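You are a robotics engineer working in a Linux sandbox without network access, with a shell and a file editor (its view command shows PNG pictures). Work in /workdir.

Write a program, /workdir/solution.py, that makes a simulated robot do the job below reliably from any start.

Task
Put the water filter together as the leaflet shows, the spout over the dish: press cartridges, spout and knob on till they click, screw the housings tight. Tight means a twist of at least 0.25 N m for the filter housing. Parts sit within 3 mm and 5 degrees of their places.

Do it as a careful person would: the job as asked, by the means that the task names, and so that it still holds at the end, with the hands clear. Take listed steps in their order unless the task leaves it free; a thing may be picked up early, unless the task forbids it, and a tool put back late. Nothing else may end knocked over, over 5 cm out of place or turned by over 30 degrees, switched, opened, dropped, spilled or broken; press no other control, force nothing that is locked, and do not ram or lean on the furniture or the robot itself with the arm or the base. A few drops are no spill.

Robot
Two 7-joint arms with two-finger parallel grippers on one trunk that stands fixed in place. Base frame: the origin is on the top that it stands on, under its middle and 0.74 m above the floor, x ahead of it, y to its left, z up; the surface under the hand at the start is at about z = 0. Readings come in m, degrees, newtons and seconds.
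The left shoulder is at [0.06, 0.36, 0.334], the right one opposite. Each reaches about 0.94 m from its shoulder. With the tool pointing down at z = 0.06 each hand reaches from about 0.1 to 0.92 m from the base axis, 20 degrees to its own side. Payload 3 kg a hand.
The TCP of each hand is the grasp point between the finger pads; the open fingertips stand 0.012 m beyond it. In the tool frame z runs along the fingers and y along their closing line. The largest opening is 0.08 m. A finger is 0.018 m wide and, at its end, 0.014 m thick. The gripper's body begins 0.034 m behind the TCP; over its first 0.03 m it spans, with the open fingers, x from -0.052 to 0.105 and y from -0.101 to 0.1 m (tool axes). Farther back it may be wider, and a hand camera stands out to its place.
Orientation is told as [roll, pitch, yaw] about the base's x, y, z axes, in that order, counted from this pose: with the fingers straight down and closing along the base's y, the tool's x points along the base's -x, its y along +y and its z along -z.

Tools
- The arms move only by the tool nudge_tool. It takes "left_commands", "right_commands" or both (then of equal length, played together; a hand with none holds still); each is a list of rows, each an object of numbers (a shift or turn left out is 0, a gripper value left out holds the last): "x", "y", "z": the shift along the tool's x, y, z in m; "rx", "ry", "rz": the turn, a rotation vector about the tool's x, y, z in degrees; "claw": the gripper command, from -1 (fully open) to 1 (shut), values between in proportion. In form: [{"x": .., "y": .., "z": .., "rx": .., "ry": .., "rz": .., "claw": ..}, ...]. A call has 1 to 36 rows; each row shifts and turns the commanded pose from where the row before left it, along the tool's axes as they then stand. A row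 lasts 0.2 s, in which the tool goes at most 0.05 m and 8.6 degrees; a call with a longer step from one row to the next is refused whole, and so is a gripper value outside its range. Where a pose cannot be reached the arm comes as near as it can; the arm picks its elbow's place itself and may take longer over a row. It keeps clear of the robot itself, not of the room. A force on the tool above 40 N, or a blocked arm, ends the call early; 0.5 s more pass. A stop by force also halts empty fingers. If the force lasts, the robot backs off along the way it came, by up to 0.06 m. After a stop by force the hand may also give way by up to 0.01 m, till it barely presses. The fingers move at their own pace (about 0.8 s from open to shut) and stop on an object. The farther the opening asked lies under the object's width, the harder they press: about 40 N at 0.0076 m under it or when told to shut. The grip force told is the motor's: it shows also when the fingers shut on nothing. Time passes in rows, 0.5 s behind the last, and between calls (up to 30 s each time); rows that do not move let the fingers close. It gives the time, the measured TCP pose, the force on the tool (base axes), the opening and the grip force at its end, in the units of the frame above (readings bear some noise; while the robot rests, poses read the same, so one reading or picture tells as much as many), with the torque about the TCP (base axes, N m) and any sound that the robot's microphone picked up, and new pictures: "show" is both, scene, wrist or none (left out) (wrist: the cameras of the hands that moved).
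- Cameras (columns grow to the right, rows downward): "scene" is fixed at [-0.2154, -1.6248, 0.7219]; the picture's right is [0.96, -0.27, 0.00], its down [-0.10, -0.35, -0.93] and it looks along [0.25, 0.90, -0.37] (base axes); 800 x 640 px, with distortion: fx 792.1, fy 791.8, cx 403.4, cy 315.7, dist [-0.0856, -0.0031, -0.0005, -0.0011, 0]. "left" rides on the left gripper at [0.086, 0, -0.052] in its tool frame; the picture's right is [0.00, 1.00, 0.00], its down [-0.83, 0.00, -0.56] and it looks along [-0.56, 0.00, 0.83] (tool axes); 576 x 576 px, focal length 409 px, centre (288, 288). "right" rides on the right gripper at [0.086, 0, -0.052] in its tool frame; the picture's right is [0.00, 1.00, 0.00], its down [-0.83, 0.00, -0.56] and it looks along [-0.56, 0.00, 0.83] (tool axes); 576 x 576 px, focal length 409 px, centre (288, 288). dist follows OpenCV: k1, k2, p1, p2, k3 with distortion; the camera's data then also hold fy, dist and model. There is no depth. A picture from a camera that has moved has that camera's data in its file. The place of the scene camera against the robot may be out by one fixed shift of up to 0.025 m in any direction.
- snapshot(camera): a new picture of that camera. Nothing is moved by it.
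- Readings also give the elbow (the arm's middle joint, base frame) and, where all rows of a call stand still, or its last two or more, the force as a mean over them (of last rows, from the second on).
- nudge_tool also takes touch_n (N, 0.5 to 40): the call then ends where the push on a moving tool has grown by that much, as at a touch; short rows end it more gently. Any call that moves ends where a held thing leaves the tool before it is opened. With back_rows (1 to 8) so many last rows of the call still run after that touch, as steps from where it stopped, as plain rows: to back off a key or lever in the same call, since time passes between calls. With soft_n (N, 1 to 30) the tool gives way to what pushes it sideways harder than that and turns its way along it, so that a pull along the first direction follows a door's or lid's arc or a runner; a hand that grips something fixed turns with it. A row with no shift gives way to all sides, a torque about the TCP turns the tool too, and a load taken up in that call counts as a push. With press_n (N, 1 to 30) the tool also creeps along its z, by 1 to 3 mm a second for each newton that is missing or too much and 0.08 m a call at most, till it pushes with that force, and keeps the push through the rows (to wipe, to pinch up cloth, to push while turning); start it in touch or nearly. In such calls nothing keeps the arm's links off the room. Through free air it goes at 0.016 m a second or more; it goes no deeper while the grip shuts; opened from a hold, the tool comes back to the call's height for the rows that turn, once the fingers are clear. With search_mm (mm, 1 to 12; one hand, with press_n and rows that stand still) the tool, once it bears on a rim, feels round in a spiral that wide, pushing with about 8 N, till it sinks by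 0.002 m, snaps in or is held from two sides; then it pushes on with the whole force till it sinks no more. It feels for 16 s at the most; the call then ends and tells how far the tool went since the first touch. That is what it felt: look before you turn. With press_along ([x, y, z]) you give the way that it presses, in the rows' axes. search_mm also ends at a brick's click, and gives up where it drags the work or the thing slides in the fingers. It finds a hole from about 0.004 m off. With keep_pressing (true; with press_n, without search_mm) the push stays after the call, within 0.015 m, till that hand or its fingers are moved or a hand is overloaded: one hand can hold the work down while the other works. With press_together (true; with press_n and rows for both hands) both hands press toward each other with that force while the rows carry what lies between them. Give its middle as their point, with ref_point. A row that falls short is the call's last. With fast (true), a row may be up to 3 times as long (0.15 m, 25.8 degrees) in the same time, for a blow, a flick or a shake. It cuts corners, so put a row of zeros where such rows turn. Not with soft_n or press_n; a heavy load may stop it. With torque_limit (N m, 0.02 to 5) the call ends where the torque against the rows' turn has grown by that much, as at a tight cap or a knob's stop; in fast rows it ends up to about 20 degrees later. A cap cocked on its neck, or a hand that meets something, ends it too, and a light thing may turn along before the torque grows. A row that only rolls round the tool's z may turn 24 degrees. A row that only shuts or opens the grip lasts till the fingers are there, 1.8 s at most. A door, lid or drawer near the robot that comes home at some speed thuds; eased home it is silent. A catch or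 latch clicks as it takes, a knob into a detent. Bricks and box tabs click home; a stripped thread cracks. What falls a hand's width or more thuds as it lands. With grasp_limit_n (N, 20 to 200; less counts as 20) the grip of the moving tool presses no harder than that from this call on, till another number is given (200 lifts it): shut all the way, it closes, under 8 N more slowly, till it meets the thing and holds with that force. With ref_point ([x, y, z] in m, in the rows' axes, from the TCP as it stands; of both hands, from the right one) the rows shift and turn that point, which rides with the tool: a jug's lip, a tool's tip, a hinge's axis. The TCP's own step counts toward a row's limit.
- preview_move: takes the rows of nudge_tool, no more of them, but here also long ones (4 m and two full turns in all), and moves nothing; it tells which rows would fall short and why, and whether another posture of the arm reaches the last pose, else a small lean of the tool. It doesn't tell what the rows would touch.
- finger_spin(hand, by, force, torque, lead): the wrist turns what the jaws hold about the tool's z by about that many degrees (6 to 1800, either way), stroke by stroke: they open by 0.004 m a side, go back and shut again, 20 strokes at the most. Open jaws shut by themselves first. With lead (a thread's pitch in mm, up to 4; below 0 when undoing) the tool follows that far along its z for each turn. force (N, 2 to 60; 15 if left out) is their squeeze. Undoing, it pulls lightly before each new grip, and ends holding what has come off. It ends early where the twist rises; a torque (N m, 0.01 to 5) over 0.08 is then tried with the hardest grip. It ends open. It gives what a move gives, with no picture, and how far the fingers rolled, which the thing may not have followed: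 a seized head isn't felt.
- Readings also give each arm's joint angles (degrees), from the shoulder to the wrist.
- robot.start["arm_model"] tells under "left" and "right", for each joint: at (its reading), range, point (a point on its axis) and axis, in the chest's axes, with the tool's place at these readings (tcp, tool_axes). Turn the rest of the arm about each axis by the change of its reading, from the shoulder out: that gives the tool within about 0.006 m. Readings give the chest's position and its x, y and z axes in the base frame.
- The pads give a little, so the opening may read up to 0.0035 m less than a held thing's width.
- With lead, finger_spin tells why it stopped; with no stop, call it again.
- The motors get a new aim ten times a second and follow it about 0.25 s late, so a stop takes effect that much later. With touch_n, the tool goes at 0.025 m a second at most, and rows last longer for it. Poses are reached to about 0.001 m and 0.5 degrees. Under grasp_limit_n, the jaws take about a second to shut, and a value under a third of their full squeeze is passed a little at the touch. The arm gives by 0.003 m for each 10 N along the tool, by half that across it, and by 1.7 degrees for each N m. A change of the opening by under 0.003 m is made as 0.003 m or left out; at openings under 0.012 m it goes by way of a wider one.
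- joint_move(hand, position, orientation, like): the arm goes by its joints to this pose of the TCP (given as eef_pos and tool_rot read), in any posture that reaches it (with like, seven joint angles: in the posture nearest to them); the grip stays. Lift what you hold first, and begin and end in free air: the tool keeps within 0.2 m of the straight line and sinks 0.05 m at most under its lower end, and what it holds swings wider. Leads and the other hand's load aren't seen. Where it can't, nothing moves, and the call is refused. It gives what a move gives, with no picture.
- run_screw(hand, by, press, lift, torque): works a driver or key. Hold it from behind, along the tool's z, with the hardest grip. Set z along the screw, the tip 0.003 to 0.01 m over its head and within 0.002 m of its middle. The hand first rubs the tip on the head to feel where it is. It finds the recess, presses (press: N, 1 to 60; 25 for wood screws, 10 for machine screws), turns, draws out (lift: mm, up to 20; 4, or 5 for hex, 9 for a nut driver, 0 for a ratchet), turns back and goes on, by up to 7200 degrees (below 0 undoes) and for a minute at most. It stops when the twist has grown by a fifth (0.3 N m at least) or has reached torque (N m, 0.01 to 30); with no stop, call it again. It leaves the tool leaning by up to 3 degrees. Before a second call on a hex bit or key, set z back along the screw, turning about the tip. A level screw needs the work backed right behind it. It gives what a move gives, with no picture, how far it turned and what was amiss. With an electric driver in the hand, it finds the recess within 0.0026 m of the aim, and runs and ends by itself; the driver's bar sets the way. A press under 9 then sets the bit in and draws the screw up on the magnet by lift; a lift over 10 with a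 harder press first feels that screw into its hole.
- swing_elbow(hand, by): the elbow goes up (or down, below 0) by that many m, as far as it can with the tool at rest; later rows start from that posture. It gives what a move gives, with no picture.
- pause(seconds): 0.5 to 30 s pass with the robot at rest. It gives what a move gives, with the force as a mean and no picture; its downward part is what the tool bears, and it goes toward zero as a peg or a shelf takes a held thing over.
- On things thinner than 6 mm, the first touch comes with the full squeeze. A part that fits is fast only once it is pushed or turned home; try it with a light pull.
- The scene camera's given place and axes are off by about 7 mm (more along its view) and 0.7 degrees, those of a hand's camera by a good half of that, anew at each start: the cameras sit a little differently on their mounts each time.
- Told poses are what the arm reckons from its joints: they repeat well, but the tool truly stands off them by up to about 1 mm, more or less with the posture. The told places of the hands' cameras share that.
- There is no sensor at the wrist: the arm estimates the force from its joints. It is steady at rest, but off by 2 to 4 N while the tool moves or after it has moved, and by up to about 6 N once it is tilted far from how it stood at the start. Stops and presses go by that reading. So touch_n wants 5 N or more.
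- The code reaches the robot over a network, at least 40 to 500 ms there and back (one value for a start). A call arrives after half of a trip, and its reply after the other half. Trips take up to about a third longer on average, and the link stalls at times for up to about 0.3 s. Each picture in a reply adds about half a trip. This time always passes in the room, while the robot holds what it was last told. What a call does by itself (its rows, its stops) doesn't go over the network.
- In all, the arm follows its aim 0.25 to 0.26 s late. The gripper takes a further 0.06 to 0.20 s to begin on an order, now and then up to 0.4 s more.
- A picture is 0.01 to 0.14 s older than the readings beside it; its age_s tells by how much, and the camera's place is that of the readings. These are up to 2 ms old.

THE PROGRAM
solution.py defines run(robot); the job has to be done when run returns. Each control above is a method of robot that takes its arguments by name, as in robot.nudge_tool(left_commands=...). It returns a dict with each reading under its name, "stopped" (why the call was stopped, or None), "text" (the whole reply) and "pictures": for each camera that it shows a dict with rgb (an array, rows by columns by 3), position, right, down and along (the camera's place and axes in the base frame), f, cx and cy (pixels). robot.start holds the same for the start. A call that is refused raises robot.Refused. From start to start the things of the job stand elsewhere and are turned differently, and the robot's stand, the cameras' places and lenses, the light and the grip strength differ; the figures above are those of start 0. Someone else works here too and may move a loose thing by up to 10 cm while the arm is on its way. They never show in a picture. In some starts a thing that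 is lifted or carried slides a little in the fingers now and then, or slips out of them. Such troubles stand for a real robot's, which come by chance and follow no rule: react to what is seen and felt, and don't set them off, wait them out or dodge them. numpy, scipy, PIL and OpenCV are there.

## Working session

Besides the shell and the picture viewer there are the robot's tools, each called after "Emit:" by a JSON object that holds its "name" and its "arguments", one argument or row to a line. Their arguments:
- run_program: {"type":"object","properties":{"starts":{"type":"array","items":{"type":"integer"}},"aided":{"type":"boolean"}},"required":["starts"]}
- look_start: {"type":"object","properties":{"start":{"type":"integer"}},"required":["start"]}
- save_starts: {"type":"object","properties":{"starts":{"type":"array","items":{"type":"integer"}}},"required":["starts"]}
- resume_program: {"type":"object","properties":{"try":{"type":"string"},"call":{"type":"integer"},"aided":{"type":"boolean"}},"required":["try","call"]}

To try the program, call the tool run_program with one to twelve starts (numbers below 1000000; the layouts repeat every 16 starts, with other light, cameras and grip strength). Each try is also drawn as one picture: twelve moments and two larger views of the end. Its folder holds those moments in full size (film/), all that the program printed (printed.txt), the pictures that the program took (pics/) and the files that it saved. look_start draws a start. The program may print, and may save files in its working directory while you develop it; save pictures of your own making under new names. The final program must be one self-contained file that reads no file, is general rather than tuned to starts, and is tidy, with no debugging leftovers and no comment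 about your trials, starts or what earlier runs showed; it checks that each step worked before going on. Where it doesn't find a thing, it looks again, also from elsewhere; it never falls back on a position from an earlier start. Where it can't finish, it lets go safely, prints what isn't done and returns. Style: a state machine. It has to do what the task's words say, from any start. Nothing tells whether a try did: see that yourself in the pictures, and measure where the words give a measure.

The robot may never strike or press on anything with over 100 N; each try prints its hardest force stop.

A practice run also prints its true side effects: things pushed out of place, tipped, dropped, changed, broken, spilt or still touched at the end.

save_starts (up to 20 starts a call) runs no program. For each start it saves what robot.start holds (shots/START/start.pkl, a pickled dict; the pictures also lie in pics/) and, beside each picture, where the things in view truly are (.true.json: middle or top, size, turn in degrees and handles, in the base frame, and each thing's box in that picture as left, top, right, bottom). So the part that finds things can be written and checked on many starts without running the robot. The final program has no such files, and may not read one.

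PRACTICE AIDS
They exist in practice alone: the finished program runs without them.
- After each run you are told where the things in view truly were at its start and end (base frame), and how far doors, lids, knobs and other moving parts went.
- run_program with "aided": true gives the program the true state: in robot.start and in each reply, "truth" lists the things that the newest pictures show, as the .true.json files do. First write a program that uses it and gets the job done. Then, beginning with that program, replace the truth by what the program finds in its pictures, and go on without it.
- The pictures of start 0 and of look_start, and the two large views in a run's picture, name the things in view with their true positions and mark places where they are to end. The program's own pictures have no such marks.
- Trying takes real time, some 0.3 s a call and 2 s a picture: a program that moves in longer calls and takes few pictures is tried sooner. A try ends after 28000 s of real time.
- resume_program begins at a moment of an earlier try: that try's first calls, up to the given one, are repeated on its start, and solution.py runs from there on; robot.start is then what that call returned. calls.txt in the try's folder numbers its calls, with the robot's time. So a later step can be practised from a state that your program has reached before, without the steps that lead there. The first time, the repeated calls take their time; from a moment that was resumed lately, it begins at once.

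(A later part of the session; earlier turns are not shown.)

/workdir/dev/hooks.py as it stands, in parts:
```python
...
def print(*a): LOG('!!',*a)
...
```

```bash
cd /workdir && cat src/55_world.py src/64_grips.py
```

```text
# ---------------------------------------------------------------------------
# What is known of the table.
# ---------------------------------------------------------------------------
# How far a fit may shift (m) and turn (rad) a thing.
NEARLY_FIXED = (0.001, 0.001, 0.001, 0.001, 0.001, 0.003)
ON_ITS_SUPPORT = (0.01, 0.01, 1e-5, 1e-4, 1e-4, 0.3)
ANY_WAY = (0.01, 0.01, 0.008, 0.2, 0.2, 0.3)
IN_HAND = (0.004, 0.002, 0.004, 0.02, 0.1, 0.02)
ON_A_SEAT = (0.003, 0.003, 0.006, 0.03, 0.03, 0.1)
# The planes that a part may lie on where it is on the base, or leans against it.
BEDS = [shift(z=height) @ turn(axis, slope) for height in (0.015, DECK, 0.045)
        for axis, slope in [(0, 0), *itertools.product((0, 1), (-30, -15, 15, 30))]]
# The likeness from which a part counts as found, and from which the search ends.
LIKELY, SURE = 0.55, 1.45


@dataclass(eq=False)
class Seat:
    """A part's place on the base.

    The part is lowered from hover above the height where it is let go, and has
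    passed every rim that it could stick on once it is less than entered above it.
    """
    step: int
    shape: Shape
    place: tuple
    hover: float
    entered: float
    let_go: float = 0.0


def seats(cartridges):
    """The seats in the leaflet's order, given the cartridge for each neck."""
    return ([Seat(1, RING, (*neck, DECK), 0.03, 0.002, 0.0195) for neck in NECKS]
            + [Seat(2, shape, (*neck, DECK), 0.04, 0.0145) for shape, neck in zip(cartridges, NECKS)]
            + [Seat(3, HOUSING, (*neck, 0.038), 0.095, 0.0115) for neck in NECKS]
            + [Seat(4, DISH, (*RECESS, 0.022), 0.045, 0.004), Seat(5, SPOUT, (*SPOUT_POST, DECK), 0.04, 0.012),
               Seat(6, KNOB, (*KNOB_POST, DECK), 0.035, 0.008)])


def upright(pose):
    return pose[2, 2] > 0.8


def respun(pose):
    """A round part's pose, turned about its axis so that its -x points up as far as it can."""
    return pose if abs(pose[2, 2]) > 0.95 else pose @ spin(2, math.atan2(-pose[2, 1], -pose[2, 0]))


def nearest_lie(shape, pose):
    """The way of lying on the bare table that is most like the pose."""
    lies = [lie for lie, _ in shape.lies]
    if shape is not SPOUT:
        pose, lies = respun(pose), lies + [shape.flipped]
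    return max(lies, key=lambda lie: lie[2, :3] @ pose[2, :3])


def laid_flat(shape, pose):
    """The nearest pose in which a part rests on the bare table."""
    pose, lie = pose if shape is SPOUT else respun(pose), nearest_lie(shape, pose)
    change = pose @ invert(lie)
    flat = spin(2, math.atan2(change[1, 0] - change[0, 1], change[0, 0] + change[1, 1])) @ lie
    return moved(flat, (carry(pose, shape.middle[None]) - carry(flat, shape.middle[None]))[0] * [1, 1, 0])


def other_hooks(pose):
    """The poses that a spout with its stem in the same place may have as well."""
    flat = not differ(pose, laid_flat(SPOUT, pose), 0.002, 2) and not upright(pose)
    return list(pose @ turn(2, np.array([180]) if flat else np.arange(15, 360, 15)))


class Thing:
    """Its pose is None while it isn't known where it is; seat is set once it is fitted."""

    def __init__(self, shape):
        self.shape, self.seat, self.set_aside = shape, None, 0
        self.put(None)

    def put(self, pose):
        self.pose = pose
        self.solids = [] if pose is None else [solid.placed(pose) for solid in self.shape.solids]

    @property
    def middle(self):
        return carry(self.pose, self.shape.middle[None])[0]


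def colours_at(view, points):
    return np.stack([sample(view.balanced[..., i], view.project(points)) for i in range(3)], -1)


def surface(view, shape, pose, solids, heights):
    """The colours on the flank of a round part at these heights, or None where they aren't in view."""
    eye = carry(invert(pose), origin(view.pose)[None])[0]
    z, angle = grid(heights, math.atan2(eye[1], eye[0]) + np.radians(np.arange(-45, 46, 1.5)))
    points = carry(pose, np.stack([shape.radius * np.cos(angle), shape.radius * np.sin(angle), z], -1))
    if np.hypot(*eye[:2]) < 0.55 * length(eye - shape.middle) or not view.shows(points, solids).all():
        return None
    return np.log(colours_at(view, points) + 10).reshape(len(heights), -1, 3).mean(0)


def band_evidence(view, shape, pose, solids):
    """Above zero where the wide band, which marks the open end, is at the foot."""
    zone = np.arange(0.011, 0.015 if shape is HOUSING else 0.0175, 0.001)
    strips = [surface(view, shape, pose, solids, heights)
              for heights in (zone, zone + 0.012, shape.height - zone, shape.height - zone - 0.012)]
    if any(strip is None for strip in strips):
        return 0.0
    if shape is HOUSING:
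        foot, head = ((a - b).mean(0) @ shape.mix for a, b in (strips[:2], strips[2:]))
        return float(np.clip((foot - head) / 0.1, -1, 1))
    ribs = [strip.mean(1) - cv2.GaussianBlur(strip.mean(1), (1, 0), 0, sigmaY=4).ravel() for strip in strips]
    foot, head = (((a - b) ** 2).mean() for a, b in (ribs[:2], ribs[2:]))
    return float((foot - head) / (foot + head + 2e-5))


def face_evidence(view, shape, pose, solids):
    """Above zero where the end in view is as it should be: slots in a dish's head, a hole in the others' foot."""
    eye = carry(invert(pose), origin(view.pose)[None])[0]
    head = eye[2] > 0
    x, y, z = grid(np.linspace(-0.8, 0.8, 17), np.linspace(-0.8, 0.8, 17), [shape.height * head])
    x, y, z = (column[np.hypot(x, y) < 0.81] for column in (x, y, z))
    points, out = carry(pose, np.stack([x * shape.radius, y * shape.radius, z], -1)), np.hypot(x, y)
    if unit(eye - z[0] * UP)[2] * (1 if head else -1) < 0.5 or not view.shows(points, solids).all():
        return 0.0
    colours = np.log(colours_at(view, points) + 10)
    if shape is HOUSING:
        smooth = np.stack([x ** 0, x, y, x * x, x * y, y * y], -1)
        uneven = np.abs(colours - smooth @ np.linalg.lstsq(smooth, colours, rcond=None)[0])
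        marked = (np.median(uneven.mean(1)) - 0.025) / 0.015
    elif shape is DISH:
        marked = colours[out < 0.66].mean(1).std() / 0.06 - 1
    else:
        marked = (colours[(out > 0.5) & (out < 0.7)].mean() - colours[out < 0.21].mean()) / 0.1 - 1
    return float(np.clip(marked, -1, 1)) * (1 if head == (shape is DISH) else -1)


def match_grille(view, pose, pixel=0.0005):
    """How well the slots of a dish near this pose show in the picture, and their shift and turn in its frame."""
    if unit(carry(invert(pose), origin(view.pose)[None])[0] - DISH.height * UP)[2] < 0.35:
        return 0.0, None, None
    steps = pixel * np.arange(-76, 77)
    y, x, z = grid(steps, steps, [DISH.height])
    pixels = view.project(carry(pose, np.stack([x, y, z], -1)))
    face = np.log(sample(view.channel(GREY), pixels) + 10).reshape(len(steps), -1)
    face = cv2.GaussianBlur(face, (0, 0), 5) - face
    found = []
    for heading in range(0, 180, 4):
        pattern = np.zeros((83, 83), np.float32)
        cv2.fillPoly(pattern, [np.round(16 * (carry(turn(2, heading), slot)[:, :2] / pixel + 41)).astype(np.int32)
                               for slot in GRILLE.slots], 1, shift=4)
        pattern = cv2.GaussianBlur(pattern, (0, 0), 1) - cv2.GaussianBlur(pattern, (0, 0), 5)
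        _, score, _, (column, row) = cv2.minMaxLoc(cv2.matchTemplate(face, pattern, cv2.TM_CCOEFF_NORMED))
        found.append((score, shift(steps[column + 41], steps[row + 41]), turn(2, heading)))
    return max(found, key=lambda entry: entry[0])


def slot_evidence(views, pose):
    """From 0 to 1: how plainly the slots of a dish show at this pose."""
    score, offset, _ = max((match_grille(view, pose) for view in views if view.shows(origin(pose)[None], []).all()),
                           key=lambda match: match[0], default=(0, None, None))
    return ramp(score, 0.4, 0.6) if score > 0.4 and length(origin(offset)) < 0.004 else 0


def locate(shape, pose, views, solids, freedom, frame=None, search=0.006):
    """Like fit, but a dish is also fitted by its slots where they show."""
    found = [fit(shape, pose, views, solids, freedom, frame, search)]
    for view in views[:3] if shape is DISH else ():
        score, offset, heading = match_grille(view, pose)
        if score > 0.5:
            slotted, support = fit(GRILLE, pose @ offset @ heading, views, solids, freedom, frame, 0.0015)
            found.append((slotted @ invert(heading), support))
            break
    return max(found, key=lambda entry: entry[1] - 0.15 * (entry is found[0]))


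class World:
    def __init__(self):
        self.base, self.leaflet, self.rest = Thing(BASE), Thing(LEAFLET), Thing(REST)
        self.parts = [Thing(shape) for shape in [RING] * 3 + [HOUSING] * 3 + [KNOB] + CARTRIDGES + [DISH, SPOUT]]
        self.things = [self.base, self.leaflet, self.rest] + self.parts
        self.seats = seats(CARTRIDGES)

    def solids(self, *without):
        return TRUNK + [solid for thing in self.things if thing not in without for solid in thing.solids]

    def bounds(self):
        """The table, the wall behind it, and the work places to either side, whose things aren't looked at."""
        if self.base.pose is None:
            return [TABLE]
        x, y, _ = self.base.middle
        back = max([x + 0.37] + [solid.high[0] + 0.005 for part in self.loose() for solid in part.solids])
        return [TABLE, box((back, 2), (-2, 2), (0, 2)),
                box((-0.1, 1), (y + 0.68, 2), (0, 0.3)), box((-0.1, 1), (-2, y - 0.68), (0, 0.3))]

    def loose(self):
        return [part for part in self.parts if part.seat is None and part.pose is not None]

    def open_seats(self):
        return [seat for seat in self.seats if all(part.seat is not seat for part in self.parts)]

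    def seats_for(self, part):
        """The open seats that take the part, the nearest first."""
        return sorted((seat for seat in self.open_seats() if seat.shape is part.shape),
                      key=lambda seat: length(origin(self.seat_pose(seat)) - part.middle))

    def seat_pose(self, seat):
        return self.base.pose @ shift(*seat.place)

    def stuck_on(self, part):
        """The open seat that the part rests on without being fitted, or None. A ring must be round its neck."""
        if part.shape is RING and carry(part.pose, circle(0, 0, 0, RING.radius))[:, 2].max() > NECK_TOP - 0.0015:
            return None
        seat = self.seats_for(part)[0]
        off_centre = length((origin(self.seat_pose(seat)) - origin(part.pose))[:2])
        return seat if upright(part.pose) and off_centre < 0.006 else None

    def due(self):
        """The loose parts of the first step that isn't finished."""
        step = self.open_seats()[0].step
        return [part for part in self.loose() if self.seats_for(part)[0].step == step]

    def ghosts(self, part):
        """The solids of all parts that may be fitted before this one, at their seats."""
        last = self.seats_for(part)[0].step if part else self.seats[-1].step
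        return [solid.placed(self.seat_pose(seat)) for seat in self.open_seats()
                if seat.step <= last and not (part and self.seats_for(part) == [seat]) for solid in seat.shape.solids]

    def fit(self, thing, pose, views, freedom=ON_ITS_SUPPORT, search=0.006):
        """Fits the thing to the nearest views that show it. Returns the pose and the share borne out."""
        others = self.solids(thing)
        corners = carry(pose, np.vstack([solid.corners for solid in thing.shape.solids]))
        worth = [view.shows(corners, []).mean() / length(origin(view.pose) - corners.mean(0)) for view in views]
        best = [views[i] for i in np.argsort(worth)[::-1][:6] if worth[i] > 0]
        return locate(thing.shape, pose, best, others, freedom, search=search)

    def overlap(self, part, pose):
        """How deep the part would stand in other things."""
        return -clearance(self.solids(part) + [TABLE], carry_balls(pose, part.shape.balls)).min()

    def credit(self, thing, pose, support):
        """A fit's support, less for a part that would stand in other things."""
        return support - 20 * max(self.overlap(thing, pose) - 0.004, 0) if thing in self.parts else support

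    def rested(self, part, pose):
        """The pose, leaning from this one, in which the part lies lowest on what is under it."""
        middle = carry(pose, part.shape.middle[None])[0]
        roll, pitch, height = grid(np.arange(-42, 43, 6), np.arange(-42, 43, 6), np.arange(0.004, 0.07, 0.002))
        poses = moved(turn(0, roll) @ turn(1, pitch) @ moved(pose, -middle), middle * [1, 1, 0] + height[:, None] * UP)
        depths = -clearance(self.solids(part) + [TABLE], carry_balls(poses, part.shape.balls), 0.0).min(-1)
        return poses[np.argmin(height + 5 * depths + 5e-5 * np.hypot(roll, pitch))]

    def refit(self, thing, pose, views):
        """Fits the thing on its support or on the bare table; where it fits poorly, also from places round about."""
        found = [self.fit(thing, pose, views)]
        if thing in self.parts:
            flat = laid_flat(thing.shape, pose)
            if np.abs(flat - pose)[2, 2:].sum() > 0.001 and self.overlap(thing, flat) < 0.004:
                found.append(self.fit(thing, flat, views))
        starts = list(moved(pose, circle(0, 0, 0, 0.006, 6))) if found[0][1] < 0.6 else []
        if found[0][1] < 0.85 and abs(pose[2, 2]) < 0.3 and thing.shape in CARTRIDGES + [HOUSING, DISH]:
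            starts += [pose @ shift(z=along) for along in (-0.018, -0.009, 0.009, 0.018)]
            if thing.shape not in CARTRIDGES:
                starts += [pose @ shift(z=along) @ thing.shape.flipped for along in (-0.008, 0, 0.008)]
        found += [self.fit(thing, start, views, search=0.004) for start in starts]
        best = max(found, key=lambda entry: self.credit(thing, *entry) + 0.05 * (entry is found[0]))
        if thing.shape is DISH and abs(pose[2, 2]) < 0.3:
            swung = moved(turn(2, np.arange(-20, 21, 10)) @ moved(best[0], -origin(best[0])), origin(best[0]))
            return max((self.fit(thing, start, views) for start in swung), key=lambda entry: entry[1])
        return self.rehook(thing, best, views, ON_ITS_SUPPORT) if thing.shape is SPOUT else best

    def rehook(self, spout, found, views, freedom):
        """Turns a fitted spout about its stem where more edges speak for its hook there, and fewer against it."""
        def evidence(pose, support):
            shown = sum(len(visible_outline(view, SPOUT, pose, self.solids(spout))[0]) for view in views)
            return (support - 0.25) * shown

        deepest = max(self.overlap(spout, found[0]), 0) + 0.004
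        others = [self.fit(spout, start, views, freedom, 0.004) for start in other_hooks(found[0])
                  if self.overlap(spout, start) < deepest]
        best = max(others, key=lambda entry: evidence(*entry), default=found)
        return best if best[1] > found[1] + 0.03 and evidence(*best) > 1.1 * evidence(*found) else found

    def settle(self, thing, pose, views):
        """Fits the thing flat on its support; where it can't lie so, or hardly looks so, also raised and leaning."""
        flat, support = self.refit(thing, pose, views)
        room = thing not in self.parts or self.overlap(thing, flat) < 0.004
        if room and (support > (0.8 if thing.shape is RING else 0.5) or thing not in self.parts):
            return flat, support
        starts = [moved(flat, rise * UP) for rise in (0, 0.006)]
        if thing.shape is RING:
            starts += [moved(turn(2, heading) @ RING.leaning(25), origin(pose)) for heading in range(0, 360, 45)]
            starts.append(moved(pose, (NECK_TOP - DECK) * UP))
        found = [self.fit(thing, start, views, ANY_WAY) for start in starts]
        for start in [pose, flat, *moved(pose, circle(0, 0, 0, 0.008, 6))]:
            found.append(self.fit(thing, self.rested(thing, start), views, ANY_WAY))
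        free, _ = max(found, key=lambda entry: entry[1])
        found += [self.fit(thing, start, views, ANY_WAY) for start in (free, self.rested(thing, free))]
        free, better = max(found, key=lambda entry: self.credit(thing, *entry))
        sunk = max(0, -clearance([TABLE], carry_balls(free, thing.shape.balls)).min())
        return (moved(free, sunk * UP), better) if not room or better > support + 0.15 else (flat, support)

    def sits(self, part, views):
        """Whether the pictures show a fitted part on its seat."""
        found = self.fit(part, part.pose, views, ON_A_SEAT)
        pose, support = self.rehook(part, found, views, ON_A_SEAT) if part.shape is SPOUT else found
        return support > 0.3 and not differ(pose, part.pose, 0.003, 4.5)

    def orient(self, part, views):
        """Turns the model of a round part end for end where the pictures show it so. Returns the evidence."""
        if part.shape in (RING, SPOUT):
            return 1.0
        tests = [band_evidence] * (part.shape.height > 0.05) + [face_evidence]
        others = self.solids(part)
        votes = [(test(view, part.shape, part.pose, others), length(origin(view.pose) - part.middle))
                 for view in views for test in tests]
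        evidence = sum(vote * (0.4 / distance) ** 2 for vote, distance in votes)
        if evidence < -0.2:
            part.put(self.fit(part, part.pose @ part.shape.flipped, views)[0])
        return evidence

    def find_base(self, views):
        """Finds the base, and with it how the cameras sit."""
        for guess in Search(BASE, views, TRUNK, cell=0.005).guesses((0.15, 0.7, -0.45, 0.45), [UPRIGHT], 1):
            pose, support = calibrate(views, guess, TRUNK)
            self.base.put(pose if support > 0.3 else None)

    def read_labels(self, views):
        """Gives each neck the cartridge that has its label's colour."""
        colours = []
        for x, y in LABELS:
            spots = grid(x + np.array([-0.004, 0.004]), y + np.linspace(-0.018, 0.018, 5), [DECK])
            points = carry(self.base.pose, np.stack(spots, -1))
            colours.append(np.median(np.vstack(
                [colours_at(view, points[view.shows(points, self.solids(self.base))]) for view in views]), 0))
        order = max(itertools.permutations(CARTRIDGES), key=lambda shapes: sum(
            colour @ shape.mix for colour, shape in zip(colours, shapes)))
        self.seats = seats(order)

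    def update(self, views):
        """Corrects the place of each loose part that should show in two of the views; gives it up where it doesn't."""
        for part in self.loose():
            points, others = carry(part.pose, part.shape.balls[:, :3]), self.solids(part)
            shown = np.array([view.shows(points, others).mean() for view in views])
            if (shown > 0.9).sum() > 1 and self.fit(part, part.pose, views)[1] < 0.14:
                part.put(None)
            elif (shown > 0.6).sum() > 1 and part.shape is not SPOUT:
                pose, support = self.refit(part, part.pose, views)
                if support > 0.6 and length(carry(pose, part.shape.middle[None])[0] - part.middle) > 0.003:
                    part.put(pose)
                    self.orient(part, views)

    def search(self, views):
        """Looks for the things whose place isn't known."""
        for thing in (self.leaflet, self.rest):
            if thing.pose is None:
                self.look_for_fixture(thing, views)
        for part in self.parts:
            if part.pose is None and part.shape is not RING:
                self.look_on_seats(part, views)
            if part.pose is None:
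                self.look_for(part, views)

    def search_anew(self, views):
        """Looks for all that isn't fitted. What isn't found keeps its place until that is seen from nearby."""
        things = [thing for thing in self.things[1:] if thing.seat is None]
        former = [(thing.shape, thing.pose) for thing in things if thing.pose is not None]
        for thing in things:
            thing.put(None)
        self.search(views)
        for thing, (shape, pose) in itertools.product(things, former):
            if thing.pose is None and thing.shape is shape:
                thing.put(None if thing in self.parts and self.overlap(thing, pose) > 0.006 else pose)

    def round_base(self, near, far, side):
        x, y, _ = origin(self.base.pose)
        return x - near, x + far, y - side, y + side

    def look_for_fixture(self, thing, views):
        guesses = Search(thing.shape, views, self.solids()).guesses(self.round_base(0.45, 0.36, 0.5), [UPRIGHT], 1)
        pose, support = self.refit(thing, guesses[0], views) if guesses else (None, 0)
        thing.put(pose if support > 0.35 else None)

    def look_on_seats(self, part, views):
        """Finds a part that has fallen onto a seat. A dish that lies flat in its recess is fitted by that."""
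        free = [seat for seat in self.open_seats() if seat.shape is part.shape]
        leans = [UPRIGHT] + other_hooks(UPRIGHT) * (part.shape is SPOUT)
        if part.shape in CARTRIDGES:
            leans += [turn(2, heading) @ turn(1, lean) for lean, step in ((5, 60), (13, 30))
                      for heading in range(0, 360, step)]
        starts = [self.seat_pose(seat) @ shift(z=0.7 * seat.entered) @ lean for seat in free for lean in leans]
        found = [self.fit(part, start, views, ON_A_SEAT) for start in starts
                 if any(view.shows(carry(start, part.shape.balls[:, :3]), []).all() for view in views)]
        pose, support = max(found, key=lambda entry: entry[1], default=(None, 0))
        if support > (0.55 if part.shape in (SPOUT, HOUSING) else 0.68):
            part.put(pose)
            if self.orient(part, views) > 0 and part.shape is DISH:
                part.seat = None if differ(pose, self.seat_pose(free[0]), 0.003, 4) else free[0]

    def look_for(self, part, views):
        """Looks on the table, then also on the base and on other things, till the part is found for sure."""
        shape, solids, table = part.shape, self.solids(), self.round_base(0.45, 0.36, 0.6)
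        unlike = [other for other in self.loose() if shape.cue in COLOURS and other.shape.cue != shape.cue]
        hiding = [solid for solid in self.solids(self.rest, *unlike) if shape is not SPOUT or solid.high[2] > 0.012]
        search = Search(shape, views, hiding, self.base.pose)

        def guesses(region, beds, count):
            return [pose for pose in search.guesses(region, beds, count) if self.overlap(part, pose) < 0.014]

        def merit(pose):
            leans, depth = differ(pose, laid_flat(shape, pose), 0.001, 1), max(self.overlap(part, pose) - 0.005, 0)
            slots = slot_evidence(views, pose) if shape is DISH else 0
            return search.likeness(pose, solids) + 0.7 * slots - 40 * depth - 0.05 * leans

        def candidates():
            for pose in guesses(table, [UPRIGHT], 4)[:5]:
                yield self.settle(part, pose, views)
            region = self.round_base(0.15, 0.15, 0.28)
            starts = guesses(region, BEDS, 1)[:8] + guesses(region, [shift(z=NECK_TOP)], 1)
            starts += guesses(table, [shift(z=0.01), shift(z=DISH.height)], 1)[:3]
            free = [self.fit(part, pose, views, ANY_WAY, 0.009)[0] for pose in starts]
            for pose in sorted(free, key=merit)[-1:]:
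                yield self.fit(part, pose, views, ANY_WAY)
                yield self.settle(part, pose, views)

        found, best = None, LIKELY
        for pose, support in candidates():
            worth = merit(pose) if support > 0.28 else 0
            if worth > best:
                found, best = pose, worth
            if best > SURE:
                break
        part.put(found)
        if found is not None:
            self.orient(part, views)
# ---------------------------------------------------------------------------
# The ways to hold each part.
# ---------------------------------------------------------------------------
@dataclass(eq=False)
class Grip:
    """The tool's pose in the part's frame, the width it holds, and whether the part can be fitted or stood up so."""
    tool: np.ndarray
    width: float
    cost: float
    fits: bool = False
    stands: bool = True

    @property
    def openings(self):
        return min(self.width + 0.022, 0.08), self.width + 0.009


def both_ways(place, tilt, width, cost, fits=False, azimuth=0):
    """Two grips at a place, the hand leaning by the tilt toward -x, with the camera toward the foot or away from it."""
    tool = turn(2, azimuth) @ shift(*place) @ turn(1, -tilt) @ TOOL_DOWN
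    return [Grip(tool, width, cost, fits), Grip(tool @ turn(2, 180), width, cost + 0.3 * (tilt > 40), fits)]


def side_grips(shape, heights, tilts, width, lift=0.002, cost=0.0, azimuth=0):
    """Grips across a lying part that leave the palm clear of it; the first height and tilt are the best."""
    grips = [grip for i, z in enumerate(heights) for tilt in tilts for grip in both_ways(
        (-lift, 0, z), tilt, width, cost + 0.15 * i + abs(tilt - tilts[0]) / 120, azimuth=azimuth)]
    return [grip for grip in grips if clearance(shape.solids, carry_balls(grip.tool, PALM)).min() > -0.002]


RING_WALL = (0.0265, 0.004)


def ring_grips():
    """Across the ring's wall, the fingertips just clear of the table."""
    return [grip for tilt, z in ((0, 0.016), (12, 0.0175), (25, 0.0165), (40, 0.0168))
            for side in ((1, -1) if tilt else (1,))
            for grip in both_ways((0, RING_WALL[0], z), side * tilt, 0.005, tilt / 10, tilt < 20)]


def spout_grips():
    """From the top when it stands; across the collar, tube or hook, as deep as the table allows, when it lies."""
    grips = both_ways((-0.002, 0, 0.125), 0, 0.008, 0, True)
    grips[0].cost += 3  # The hook would hide the collar from the camera.
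    grips += side_grips(SPOUT, (0.122, 0.1), (-20, 20, -40, -60), 0.008, 0, 2.0)
    for azimuth, (lie, _) in zip((-90, 90), SPOUT.lies):
        across = (side_grips(SPOUT, [0.02], (90, 100, 80, 110, 70, 122, 135), 0.026, 0.003, 1.0, azimuth)
                  + side_grips(SPOUT, (0.09, 0.105, 0.072, 0.054), (80, 70, 90), 0.008, 0.002, 0, azimuth))
        for roll in (-10, 10):
            across += side_grips(SPOUT, [0.02], (90, 105, 120), 0.026, 0.003, 2.0, azimuth + roll)
        for bend in (30, 60, 75, 90, 105, 120, 150):
            spot = lie @ SPOUT.loop @ turn(1, -bend) @ shift(0.028)
            plumb = moved(spin(2, math.atan2(spot[1, 2], spot[0, 2])), origin(spot) + 0.002 * UP) @ TOOL_DOWN
            for half, tilt in itertools.product((0, 180), (0, 14, -14)):
                tool = invert(lie) @ plumb @ turn(2, half) @ turn(1, tilt)
                across.append(Grip(tool, 0.008, 2 + bend / 100 + abs(tilt) / 30, stands=False))
        for grip in across:
            lift = 0.0012 - tips_height(lie @ grip.tool, 0.03)
            grips.append(replace(grip, cost=grip.cost - 100 * max(lift, 0)))
            if lift > 0:
                shallow = invert(lie) @ shift(z=lift) @ lie @ grip.tool
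                grips.append(replace(grip, tool=shallow, cost=grip.cost + 60 * lift))
    return grips


def cylinder_grips(shape):
    width, top = 2 * shape.radius, shape.height
    if shape in (DISH, KNOB):
        low = 0.0215 if shape is DISH else 0.017
        grips = [grip for tilt in (0, 10, 20, 32, 45, 58) for grip in both_ways(
            (0, 0, max(low, tilt / 2300) + (tilt > 0) * 0.002), tilt, width, tilt / 30, tilt < 40)]
        return grips + side_grips(shape, [top / 2], (90, 70, 110, 45, 135), width, 0.003, 1.0) + [
            Grip(shape.flipped @ grip.tool, width, grip.cost + 1) for grip in grips]
    if shape is HOUSING:
        grips = both_ways((0, 0, top - 0.006), 0, width - 0.001, 0, True)[:1]
    else:
        grips = (both_ways((0, 0, top - 0.0335), 0, width, 0, True)[:1]
                 + both_ways((0, 0, top - 0.018), 0, width, 1.5, True)[:1]
                 + both_ways((0, 0, top - 0.018), 20, width, 2, True))
    heights = (top - 0.016, top - 0.03, top / 2, 0.03, 0.016)
    by_the_ends = [grip for inset, cost in ((0.008, 2), (0.002, 3))
                   for z, tilts in ((top - inset, (40, 30)), (inset, (140, 150)))
                   for grip in side_grips(shape, [z], tilts, width, 0.004, cost)]
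    return grips + side_grips(shape, heights, (48, 60, 75, 90, 105, 120, 132), width) + by_the_ends


GRIPS = {RING: ring_grips(), SPOUT: spout_grips(),
         **{shape: cylinder_grips(shape) for shape in [HOUSING, DISH, KNOB] + CARTRIDGES}}
```

```bash
cd /workdir && awk '$2>860 && $2<925' runs/051_start228/calls.txt | tr '\n' ';'; echo; grep -h -A7 -E "fit (white|black|green) .*truth-fit \(\S+ \S+ -(1[0-9]|2[0-9]|3[0-9])\." runs/0[3-5]*/log.txt | cut -c1-130 | head -120
```

```text
382 860.2 s nudge_tool;383 861.9 s nudge_tool;384 863.9 s nudge_tool;385 864.2 s snapshot;386 875.9 s nudge_tool;387 876.2 s preview_move;388 882.3 s nudge_tool;389 882.6 s preview_move;390 882.9 s snapshot;391 884.6 s nudge_tool;392 887.8 s nudge_tool;393 889.4 s nudge_tool;394 891.5 s nudge_tool;395 891.8 s preview_move;396 896.6 s nudge_tool;397 897.0 s snapshot;398 898.6 s nudge_tool;399 900.5 s nudge_tool;400 909.8 s nudge_tool;401 912.2 s nudge_tool;402 913.3 s nudge_tool;403 915.7 s nudge_tool;404 916.8 s nudge_tool;405 918.7 s nudge_tool;406 920.7 s nudge_tool;407 921.0 s snapshot;408 921.7 s preview_move;409 924.1 s nudge_tool;410 924.5 s snapshot;
   v55 fit white d(1.2 0.1 1.6) rot[0 0 0] sup 0.72 truth-fit (0.8 0.3 -17.1)
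   feel off (0.2 -0.4 5.5)
   stopped: stopped in row 8 (left hand): it sank and bears again, or is held from two sides; the commanded pose is now the measur
   press 10 {'search_mm': 4} h 21.8  touch: [-0.0038, 0.0003, -0.006]
   press 15  h 21.0 
   press 22  h 20.8 
   heard: snap
   press 30  h 17.1 
--
   v63 fit green d(0.0 0.0 0.0) rot[0 0 0] sup 0.00 truth-fit (0.2 -8.4 -35.1)
   feel off (0.0 -0.4 15.6)
!! Setback: the place isn't free
   (v64 in set_down)
RECOVER
   v65 fit green d(0.0 -0.0 0.0) rot[0 0 0] sup 0.00 truth-fit (3.7 -7.2 -35.3)
   feel off (0.0 -0.1 15.7)
   v66 check d(2.9 -7.8 -0.0) turn 0 sup 0.72 truth-fit (0.1 1.4 0.5)
PLAN 742s right green cartridge at [0.213 0.063 0.042] grip z52 tilt 0 -> seat
   hop err 0.0
   hop err 1.0
   hop err 0.0
   v67 appro d(-0.7 1.9 0.0) turn 0 sup 0.88 truth-fit (0.7 -0.5 0.5)
--
   v56 fit green d(-0.5 -0.4 0.3) rot[ 0 -1  0] sup 0.54 truth-fit (-0.7 0.4 -19.2)
   v56 fit base d(-0.1 -0.6 0.5) rot[0 0 0] sup 0.95 
   feel off (0.5 0.1 2.8)
   press 10 {'search_mm': 4} h 19.6  touch: [0.0035, 0.0022, -0.0068]
   press 15  h 19.6 
   press 22  h 19.5 
   heard: snap
   press 30  h 17.7 
--
   v54 fit white d(-0.2 0.4 0.3) rot[0 0 0] sup 0.89 truth-fit (0.3 1.0 -18.2)
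   feel off (0.2 -0.4 3.8)
   press 10 {'search_mm': 4} h 21.8  touch: [-0.0007, 0.0029, -0.0069]
   press 15  h 21.7 
   press 22  h 21.5 
   heard: snap
   press 30  h 18.3 
   v55 seatfit check white d(-0.4 0.5 0.7) turn 1.5 s 0.83
--
   v71 fit white d(-0.9 -0.2 -0.8) rot[0 1 0] sup 0.20 truth-fit (-10.4 6.2 -11.0)
   feel off (0.3 0.4 20.3)
!! Setback: the place isn't free
   (v72 in set_down)
RECOVER
   feel off (-0.4 0.0 -0.3)
   v73 fit white d(-1.1 -0.3 -0.8) rot[0 1 0] sup 0.25 truth-fit (-11.6 0.2 -11.4)
   feel off (1.0 -0.1 20.3)
   v74 check d(-2.2 -5.8 0.0) turn 0 sup 0.14 truth-fit (-19.8 5.0 0.5)
!! Setback: the white cartridge isn't where it was put
LOOK_AGAIN
PLAN 763s right white cartridge at [0.328 0.198 0.042] grip z52 tilt 0 -> seat
   v78 appro d(-0.2 0.2 -0.0) turn 0 sup 0.88 truth-fit (-0.2 0.5 0.5)
   width 0.0326
--
   v47 fit green d(-0.2 -0.4 0.8) rot[0 0 0] sup 0.63 truth-fit (1.4 0.7 -18.3)
   feel off (0.1 -0.5 4.0)
   press 10 {'search_mm': 4} h 21.7  touch: [-0.0008, 0.0002, -0.0062]
   press 15  h 21.7 
   heard: snap
   press 22  h 19.2 
   v48 seatfit check green d(0.3 -0.5 -1.1) turn 1.2 s 0.83
PLAN 450s left black cartridge at [0.533 0.186 0.017] grip z30 tilt 105 -> lie
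--
   v34 fit black d(-0.3 0.1 1.2) rot[0 0 0] sup 1.00 truth-fit (0.5 0.3 -17.2)
   feel off (0.2 -0.1 28.3)
   stopped: stopped in row 8 (left hand): it sank and bears again, or is held from two sides; the commanded pose is now the measur
   press 10 {'search_mm': 4} h 21.3  touch: [-0.0027, -0.0005, -0.0028]
   press 15  h 20.8 
   heard: snap
   press 22  h 17.2 
   v35 seatfit check black d(-0.1 1.1 0.2) turn 2.4 s 0.78
--
   v152 fit green d(-1.2 0.7 0.7) rot[0 0 0] sup 0.52 truth-fit (0.5 0.9 -18.6)
   feel off (-0.0 -0.3 3.3)
   stopped: stopped in row 8 (left hand): it sank and bears again, or is held from two sides; the commanded pose is now the measur
   press 10 {'search_mm': 4} h 22.7  touch: [0.0041, -0.0015, -0.0056]
   press 15  h 22.6 
   press 22  h 22.3 
   press 30  h 21.2 
   press 30  h 21.0 
--
   v154 fit green d(-0.6 -0.4 0.4) rot[ 0 -1  0] sup 0.57 truth-fit (-0.6 0.3 -17.3)
   feel off (0.1 -0.7 2.9)
   stopped: stopped in row 8 (left hand): it sank and bears again, or is held from two sides; the commanded pose is now the measur
   press 10 {'search_mm': 4} h 21.7  touch: [0.0034, 0.0013, -0.0058]
   press 15  h 21.5 
   heard: snap
   press 22  h 18.3 
   v155 seatfit check green d(0.5 1.1 -0.4) turn 2.5 s 0.80
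--
   v45 fit black d(-0.0 -0.0 -0.0) rot[0 0 0] sup 0.00 truth-fit (2.4 4.7 -33.7)
   feel off (-0.3 0.2 16.1)
!! Setback: the place isn't free
   (v46 in set_down)
RECOVER
   feel off (-0.3 -0.8 0.0)
   v47 fit black d(-0.0 -0.0 -0.0) rot[0 0 0] sup 0.00 truth-fit (2.9 4.7 -33.8)
   feel off (0.3 0.3 16.3)
   v48 check d(6.7 11.9 -0.0) turn 0 sup 0.88 truth-fit (0.3 -0.0 0.5)
PLAN 488s right black cartridge at [ 0.397 -0.378  0.042] grip z52 tilt 0 -> seat
   v49 appro d(0.9 1.0 -0.0) turn 0 sup 0.81 truth-fit (-0.7 -1.1 0.5)
   width 0.0331
   v50 fit black d(0.2 0.4 0.8) rot[0 0 0] sup 0.78 truth-fit (-0.5 -0.5 1.1)
   feel off (0.7 0.4 13.9)
--
   v52 fit green d(-0.5 -0.5 0.5) rot[ 1 -1  0] sup 0.63 truth-fit (-1.5 -0.9 -18.2)
   feel off (0.4 0.6 3.9)
   press 10 {'search_mm': 4} h 21.3  touch: [0.0036, 0.0009, -0.0067]
   press 15  h 21.0 
   press 22  h 20.7 
   press 30  h 20.2 
   press 30  h 20.1 
!! Setback: the green cartridge doesn't click
--
   v54 fit green d(0.7 1.0 0.4) rot[0 0 0] sup 0.54 truth-fit (-0.6 -1.2 -17.6)
   feel off (0.3 0.8 3.2)
   stopped: stopped in row 8 (right hand): it sank and bears again, or is held from two sides; the commanded pose is now the measu
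   press 10 {'search_mm': 4} h 22.0  touch: [-0.0042, 0.0005, -0.0057]
```

```bash
cd /workdir && cp solution.py keep/solution_051_hooks.py && cat > solution.py <<'E'
import numpy as np
def show(tag,r):
    h=r['text'].partition('heard')[2].split('\n')[0]
    print(tag,'pos',r['right_eef_pos'],'F',r['right_force'],'T',r['right_wrist_torque'],'w',r['right_width'],'g',r['right_grasp_force'],'|',h,'|',r.get('stopped'))
def run(robot):
    show('start',robot.start)
    show('pause',robot.pause(seconds=0.5))
    show('open',robot.nudge_tool(right_commands=[{'claw':1-0.043/0.04},{}]))
    robot.snapshot(camera='right')
    show('pause',robot.pause(seconds=0.5))
    for i in range(5):
        show('up',robot.nudge_tool(right_commands=[{'z':-0.002},{}]))
    robot.snapshot(camera='right')
    show('wide',robot.nudge_tool(right_commands=[{'claw':-1},{},{},{}]))
    robot.snapshot(camera='right')
E
```

```text
(no output)
```

Emit:
{"name": "resume_program", "arguments": {
  "try": "051_start228",
  "call": 404
}}

```text
start 228: the program ran to its end; ended at 936 s after 12 calls; force stops 0; side effects: wf sediment is still touched; picture: runs/052_start228/film.png
truly, at the start (base frame, m): seal ring middle [0.455, 0.068, 0.004], turned 106.0 degrees; seal ring middle [0.076, -0.098, 0.004], turned -83.0 degrees; drip dish middle [0.197, -0.262, 0.01], turned -144.0 degrees; sediment cartridge middle [0.055, 0.145, 0.017], turned 159.0 degrees; filter housing middle [0.509, 0.282, 0.028], turned -11.0 degrees; carbon cartridge middle [0.368, 0.273, 0.017], turned 86.0 degrees; filter housing middle [0.242, 0.378, 0.028], turned -42.0 degrees; mineral cartridge middle [0.215, 0.109, 0.017], turned -16.0 degrees; filter housing middle [0.254, 0.257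, 0.028], turned 151.0 degrees; spout middle [0.071, -0.201, 0.009], turned -19.0 degrees; leaflet middle [0.621, -0.026, 0.133], turned -88.0 degrees
truly, at the end (base frame, m): seal ring middle [0.367, 0.035, 0.034], turned 108.0 degrees; seal ring middle [0.368, -0.051, 0.034], turned -17.0 degrees; seal ring middle [0.368, 0.121, 0.034], turned 68.0 degrees; drip dish middle [0.197, -0.262, 0.01], turned -144.0 degrees; sediment cartridge middle [0.365, 0.121, 0.074], turned 33.0 degrees; filter housing middle [0.474, 0.453, 0.028], turned -60.0 degrees; carbon cartridge middle [0.714, 0.242, 0.017], turned 5.0 degrees; filter housing middle [0.242, 0.378, 0.028], turned -42.0 degrees; mineral cartridge middle [0.368, -0.05, 0.073], turned 46.0 degrees; filter housing middle [0.254, 0.257, 0.028], turned 151.0 degrees; spout middle [0.071, -0.201, 0.009], turned -19.0 degrees; leaflet middle [0.621, -0.026, 0.133], turned -88.0 degrees
start pos [0.3663, 0.1228, 0.1005] F [-1.8, -3.2, 11.0] T [-0.26, 0.4, 0.15] w 0.0328 g 35.7 |  | None
pause pos [0.3663, 0.1228, 0.1005] F [-1.9, -3.3, 11.0] T [-0.24, 0.41, 0.14] w 0.0328 g 35.8 |  | None
open pos [0.369, 0.1214, 0.1005] F [5.8, -1.4, 0.1] T [-0.1, 0.09, 0.25] w 0.042 g 0.1 |  | None
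pause pos [0.3689, 0.1215, 0.1005] F [5.9, -1.3, 0.1] T [-0.1, 0.1, 0.23] w 0.042 g 0.1 |  | None
up pos [0.369, 0.1216, 0.1005] F [5.2, -2.2, 4.4] T [-0.12, 0.2, 0.26] w 0.042 g 0.0 |  | None
up pos [0.3689, 0.1216, 0.1005] F [6.0, -1.2, 0.3] T [-0.1, 0.11, 0.26] w 0.042 g 0.1 |  | None
up pos [0.3687, 0.1214, 0.1005] F [6.9, 0.1, -4.2] T [-0.07, 0.0, 0.26] w 0.0418 g 0.0 |  | None
up pos [0.3685, 0.1212, 0.1006] F [8.1, 1.7, -8.7] T [-0.03, -0.1, 0.24] w 0.0418 g 0.0 |  | None
up pos [0.3682, 0.1209, 0.1006] F [8.7, 2.6, -11.3] T [0.0, -0.17, 0.25] w 0.0418 g 0.0 |  | None
wide pos [0.383, 0.1163, 0.1013] F [32.0, -4.8, -3.1] T [-0.09, 0.14, 0.07] w 0.0751 g 0.0 |  | None
```

```bash
cd /workdir && ls runs/052_start228/pics | tail -8 && python3 - <<'E'
import cv2,glob,numpy as np
fs=sorted(glob.glob('/workdir/runs/052_start228/pics/*right.png'))[-3:]
ims=[cv2.resize(cv2.imread(f)[330:576,130:500],None,fx=2.4,fy=2.4,interpolation=cv2.INTER_CUBIC) for f in fs]
cv2.imwrite('/workdir/v/a.png',np.vstack([np.hstack(ims[:2]),np.hstack([ims[2],ims[2]*0])]))
E
```

```text
454_right.json
454_right.png
462_right.json
462_right.png
464_right.json
464_right.png
```

View /workdir/v/a.png

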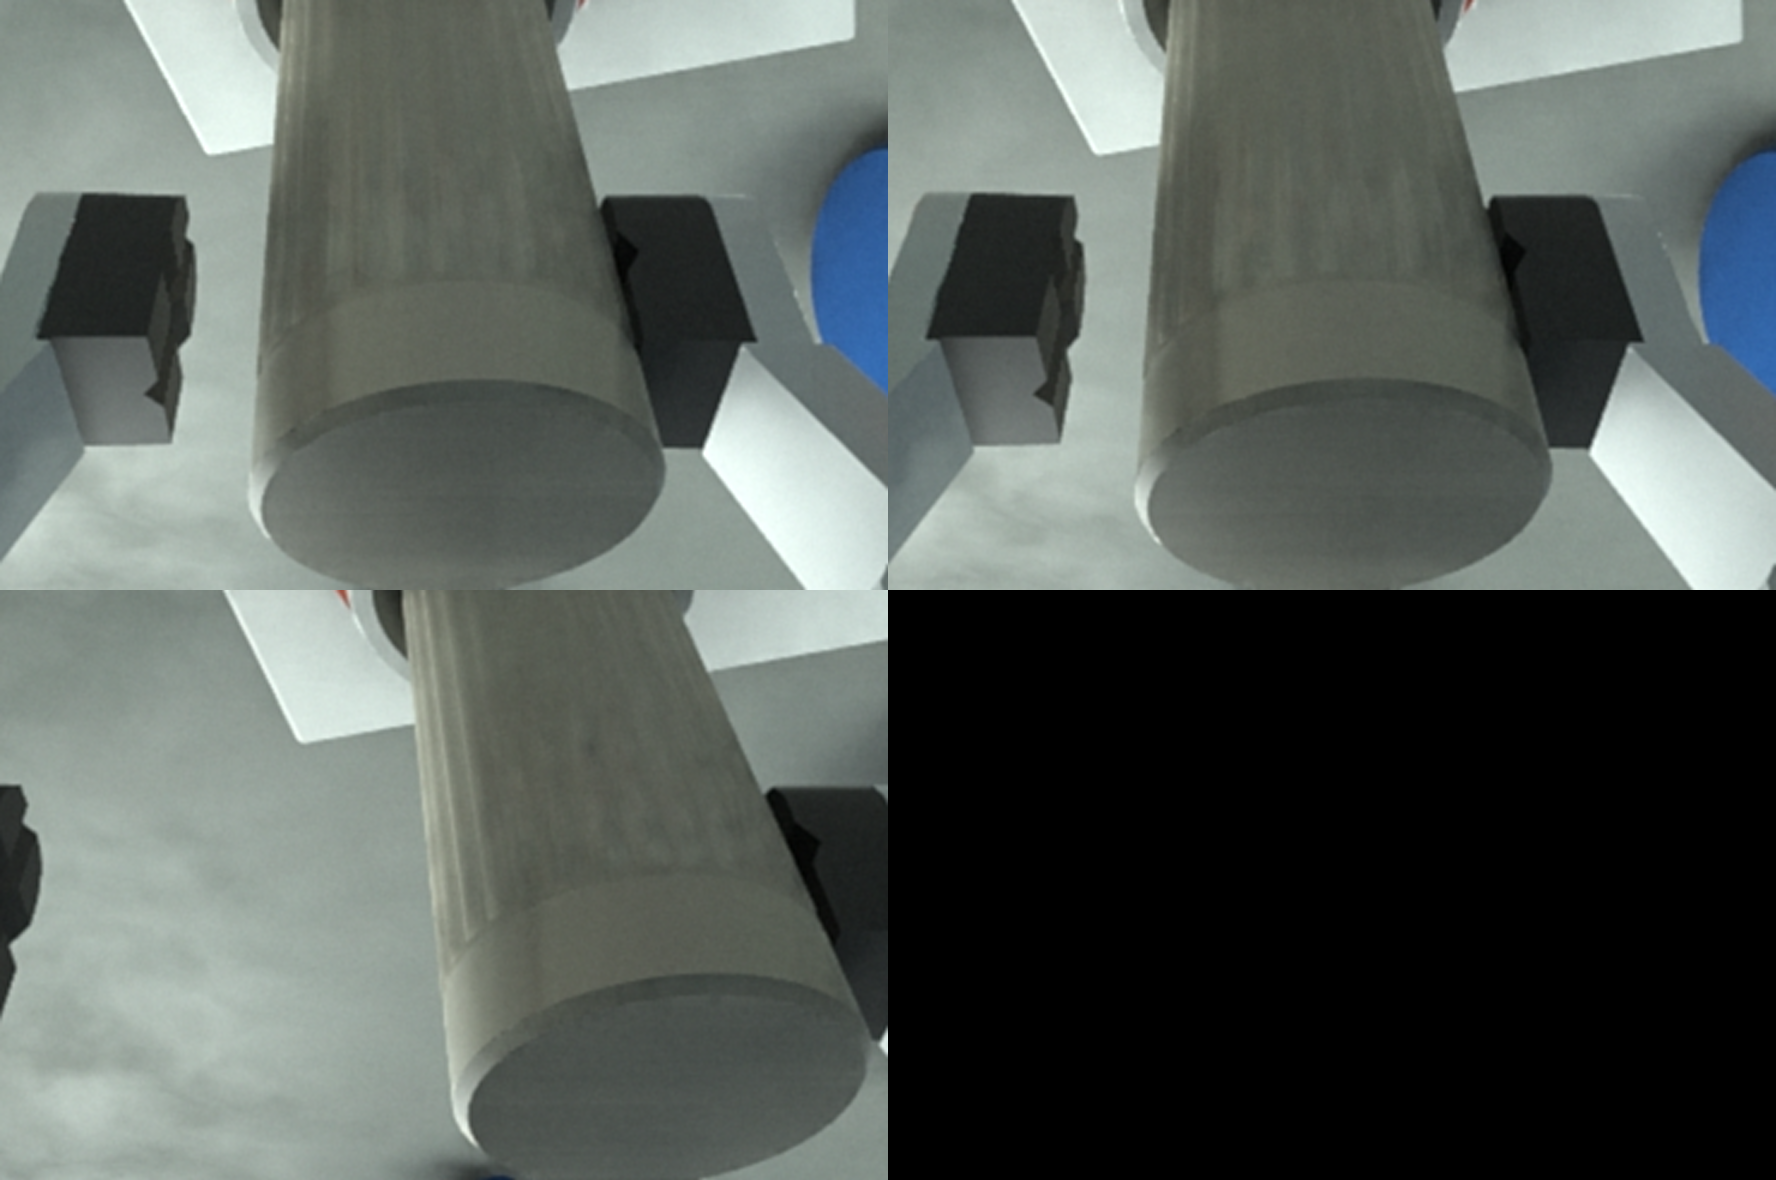

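```bash
cd /workdir && cat > solution.py <<'E'
import numpy as np
def show(tag,r):
    h=r['text'].partition('heard')[2].split('\n')[0]
    print(tag,'pos',r['right_eef_pos'],'F',r['right_force'],'T',r['right_wrist_torque'],'w',r['right_width'],'g',r['right_grasp_force'],'|',h,'|',r.get('stopped'))
def run(robot):
    N=lambda rows,**k: robot.nudge_tool(right_commands=rows,**k)
    op=lambda w: N([{'claw':1-w/0.04},{},{}])
    show('open',op(0.043))
    show('shut',op(0))
    show('open',op(0.043))
    show('roll+',N([{'rz':8}]*2+[{},{}]))
    show('roll-',N([{'rz':-8}]*4+[{},{}]))
    show('roll0',N([{'rz':8}]*2+[{},{}]))
    robot.snapshot(camera='right')
    show('down',N([{'z':0.002}]*4+[{},{}]))
    show('down',N([{'z':0.002}]*2+[{},{}]))
    show('back',N([{'z':-0.002}]*6+[{},{}]))
    show('x+',N([{'x':0.002}]*5+[{},{}]))
    show('x-',N([{'x':-0.002}]*10+[{},{}]))
    show('x0',N([{'x':0.002}]*5+[{},{}]))
    robot.snapshot(camera='right')
E
```

```text
(no output)
```

Emit:
{"name": "resume_program", "arguments": {
  "try": "051_start228",
  "call": 404
}}

```text
start 228: the program ran to its end; ended at 943 s after 14 calls; force stops 0; side effects: wf sediment is still touched; picture: runs/053_start228/film.png
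truly, at the start (base frame, m): seal ring middle [0.455, 0.068, 0.004], turned 106.0 degrees; seal ring middle [0.076, -0.098, 0.004], turned -83.0 degrees; drip dish middle [0.197, -0.262, 0.01], turned -144.0 degrees; sediment cartridge middle [0.055, 0.145, 0.017], turned 159.0 degrees; filter housing middle [0.509, 0.282, 0.028], turned -11.0 degrees; carbon cartridge middle [0.368, 0.273, 0.017], turned 86.0 degrees; filter housing middle [0.242, 0.378, 0.028], turned -42.0 degrees; mineral cartridge middle [0.215, 0.109, 0.017], turned -16.0 degrees; filter housing middle [0.254, 0.257, 0.028], turned 151.0 degrees; spout middle [0.071, -0.201, 0.009], turned -19.0 degrees; leaflet middle [0.621, -0.026, 0.133], turned -88.0 degrees
truly, at the end (base frame, m): seal ring middle [0.367, 0.035, 0.034], turned 108.0 degrees; seal ring middle [0.368, -0.051, 0.034], turned -17.0 degrees; seal ring middle [0.368, 0.121, 0.034], turned 68.0 degrees; drip dish middle [0.197, -0.262, 0.01], turned -144.0 degrees; sediment cartridge middle [0.366, 0.121, 0.074], turned 33.0 degrees; filter housing middle [0.474, 0.453, 0.028], turned -60.0 degrees; carbon cartridge middle [0.714, 0.242, 0.017], turned 5.0 degrees; filter housing middle [0.242, 0.378, 0.028], turned -42.0 degrees; mineral cartridge middle [0.368, -0.05, 0.073], turned 46.0 degrees; filter housing middle [0.254, 0.257, 0.028], turned 151.0 degrees; spout middle [0.071, -0.201, 0.009], turned -19.0 degrees; leaflet middle [0.621, -0.026, 0.133], turned -88.0 degrees
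open pos [0.3689, 0.1213, 0.1005] F [6.2, -0.5, -1.1] T [-0.15, 0.16, 0.12] w 0.042 g 0.0 |  | None
shut pos [0.3662, 0.1226, 0.101] F [1.4, 0.8, -0.9] T [-0.22, 0.26, 0.2] w 0.0328 g 35.8 |  | None
open pos [0.3686, 0.1213, 0.1008] F [6.1, -0.2, -2.4] T [-0.24, 0.06, 0.23] w 0.042 g 0.1 |  | None
roll+ pos [0.3682, 0.1215, 0.1005] F [2.4, -5.1, 9.1] T [-0.2, 0.17, 0.27] w 0.042 g 0.0 |  | None
roll- pos [0.368, 0.122, 0.1005] F [1.8, -3.1, 8.4] T [-0.13, 0.32, 0.15] w 0.0426 g 0.0 |  | None
roll0 pos [0.3681, 0.1219, 0.1005] F [0.6, -3.6, 8.3] T [-0.2, 0.21, 0.35] w 0.0423 g 0.0 |  | None
down pos [0.3682, 0.1222, 0.1003] F [-0.3, -8.8, 25.4] T [-0.3, 0.61, 0.31] w 0.0423 g 0.1 |  | None
down pos [0.3687, 0.1228, 0.1002] F [-2.0, -12.2, 34.5] T [-0.41, 0.85, 0.3] w 0.0426 g 0.1 |  | None
back pos [0.3678, 0.1221, 0.1004] F [2.3, -3.4, 8.4] T [-0.2, 0.2, 0.31] w 0.0423 g 0.1 |  | None
x+ pos [0.3677, 0.1183, 0.1009] F [9.8, 12.6, 0.8] T [0.53, -0.04, 0.22] w 0.0418 g 0.0 |  | None
x- pos [0.37, 0.1243, 0.1007] F [-2.4, -23.9, 15.9] T [-0.73, 0.59, 0.18] w 0.0423 g 0.1 |  | None
x0 pos [0.3679, 0.1224, 0.1004] F [3.5, -3.5, 9.0] T [-0.21, 0.3, 0.23] w 0.0423 g 0.1 |  | None
```

```bash
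cd /workdir && cat > solution.py <<'E'
import numpy as np
def show(tag,r):
    h=r['text'].partition('heard')[2].split('\n')[0]
    print(tag,'pos',r['right_eef_pos'],'F',r['right_force'],'T',r['right_wrist_torque'],'w',r['right_width'],'g',r['right_grasp_force'],'|',h,'|',r.get('stopped'))
def run(robot):
    N=lambda rows,**k: robot.nudge_tool(right_commands=rows,**k)
    op=lambda w: N([{'claw':1-w/0.04},{},{}])
    show('start',robot.start)
    show('open',op(0.043))
    robot.snapshot(camera='right')
    show('up',N([{'z':-0.004}]*4+[{},{}]))
    robot.snapshot(camera='right')
E
```

```text
(no output)
```

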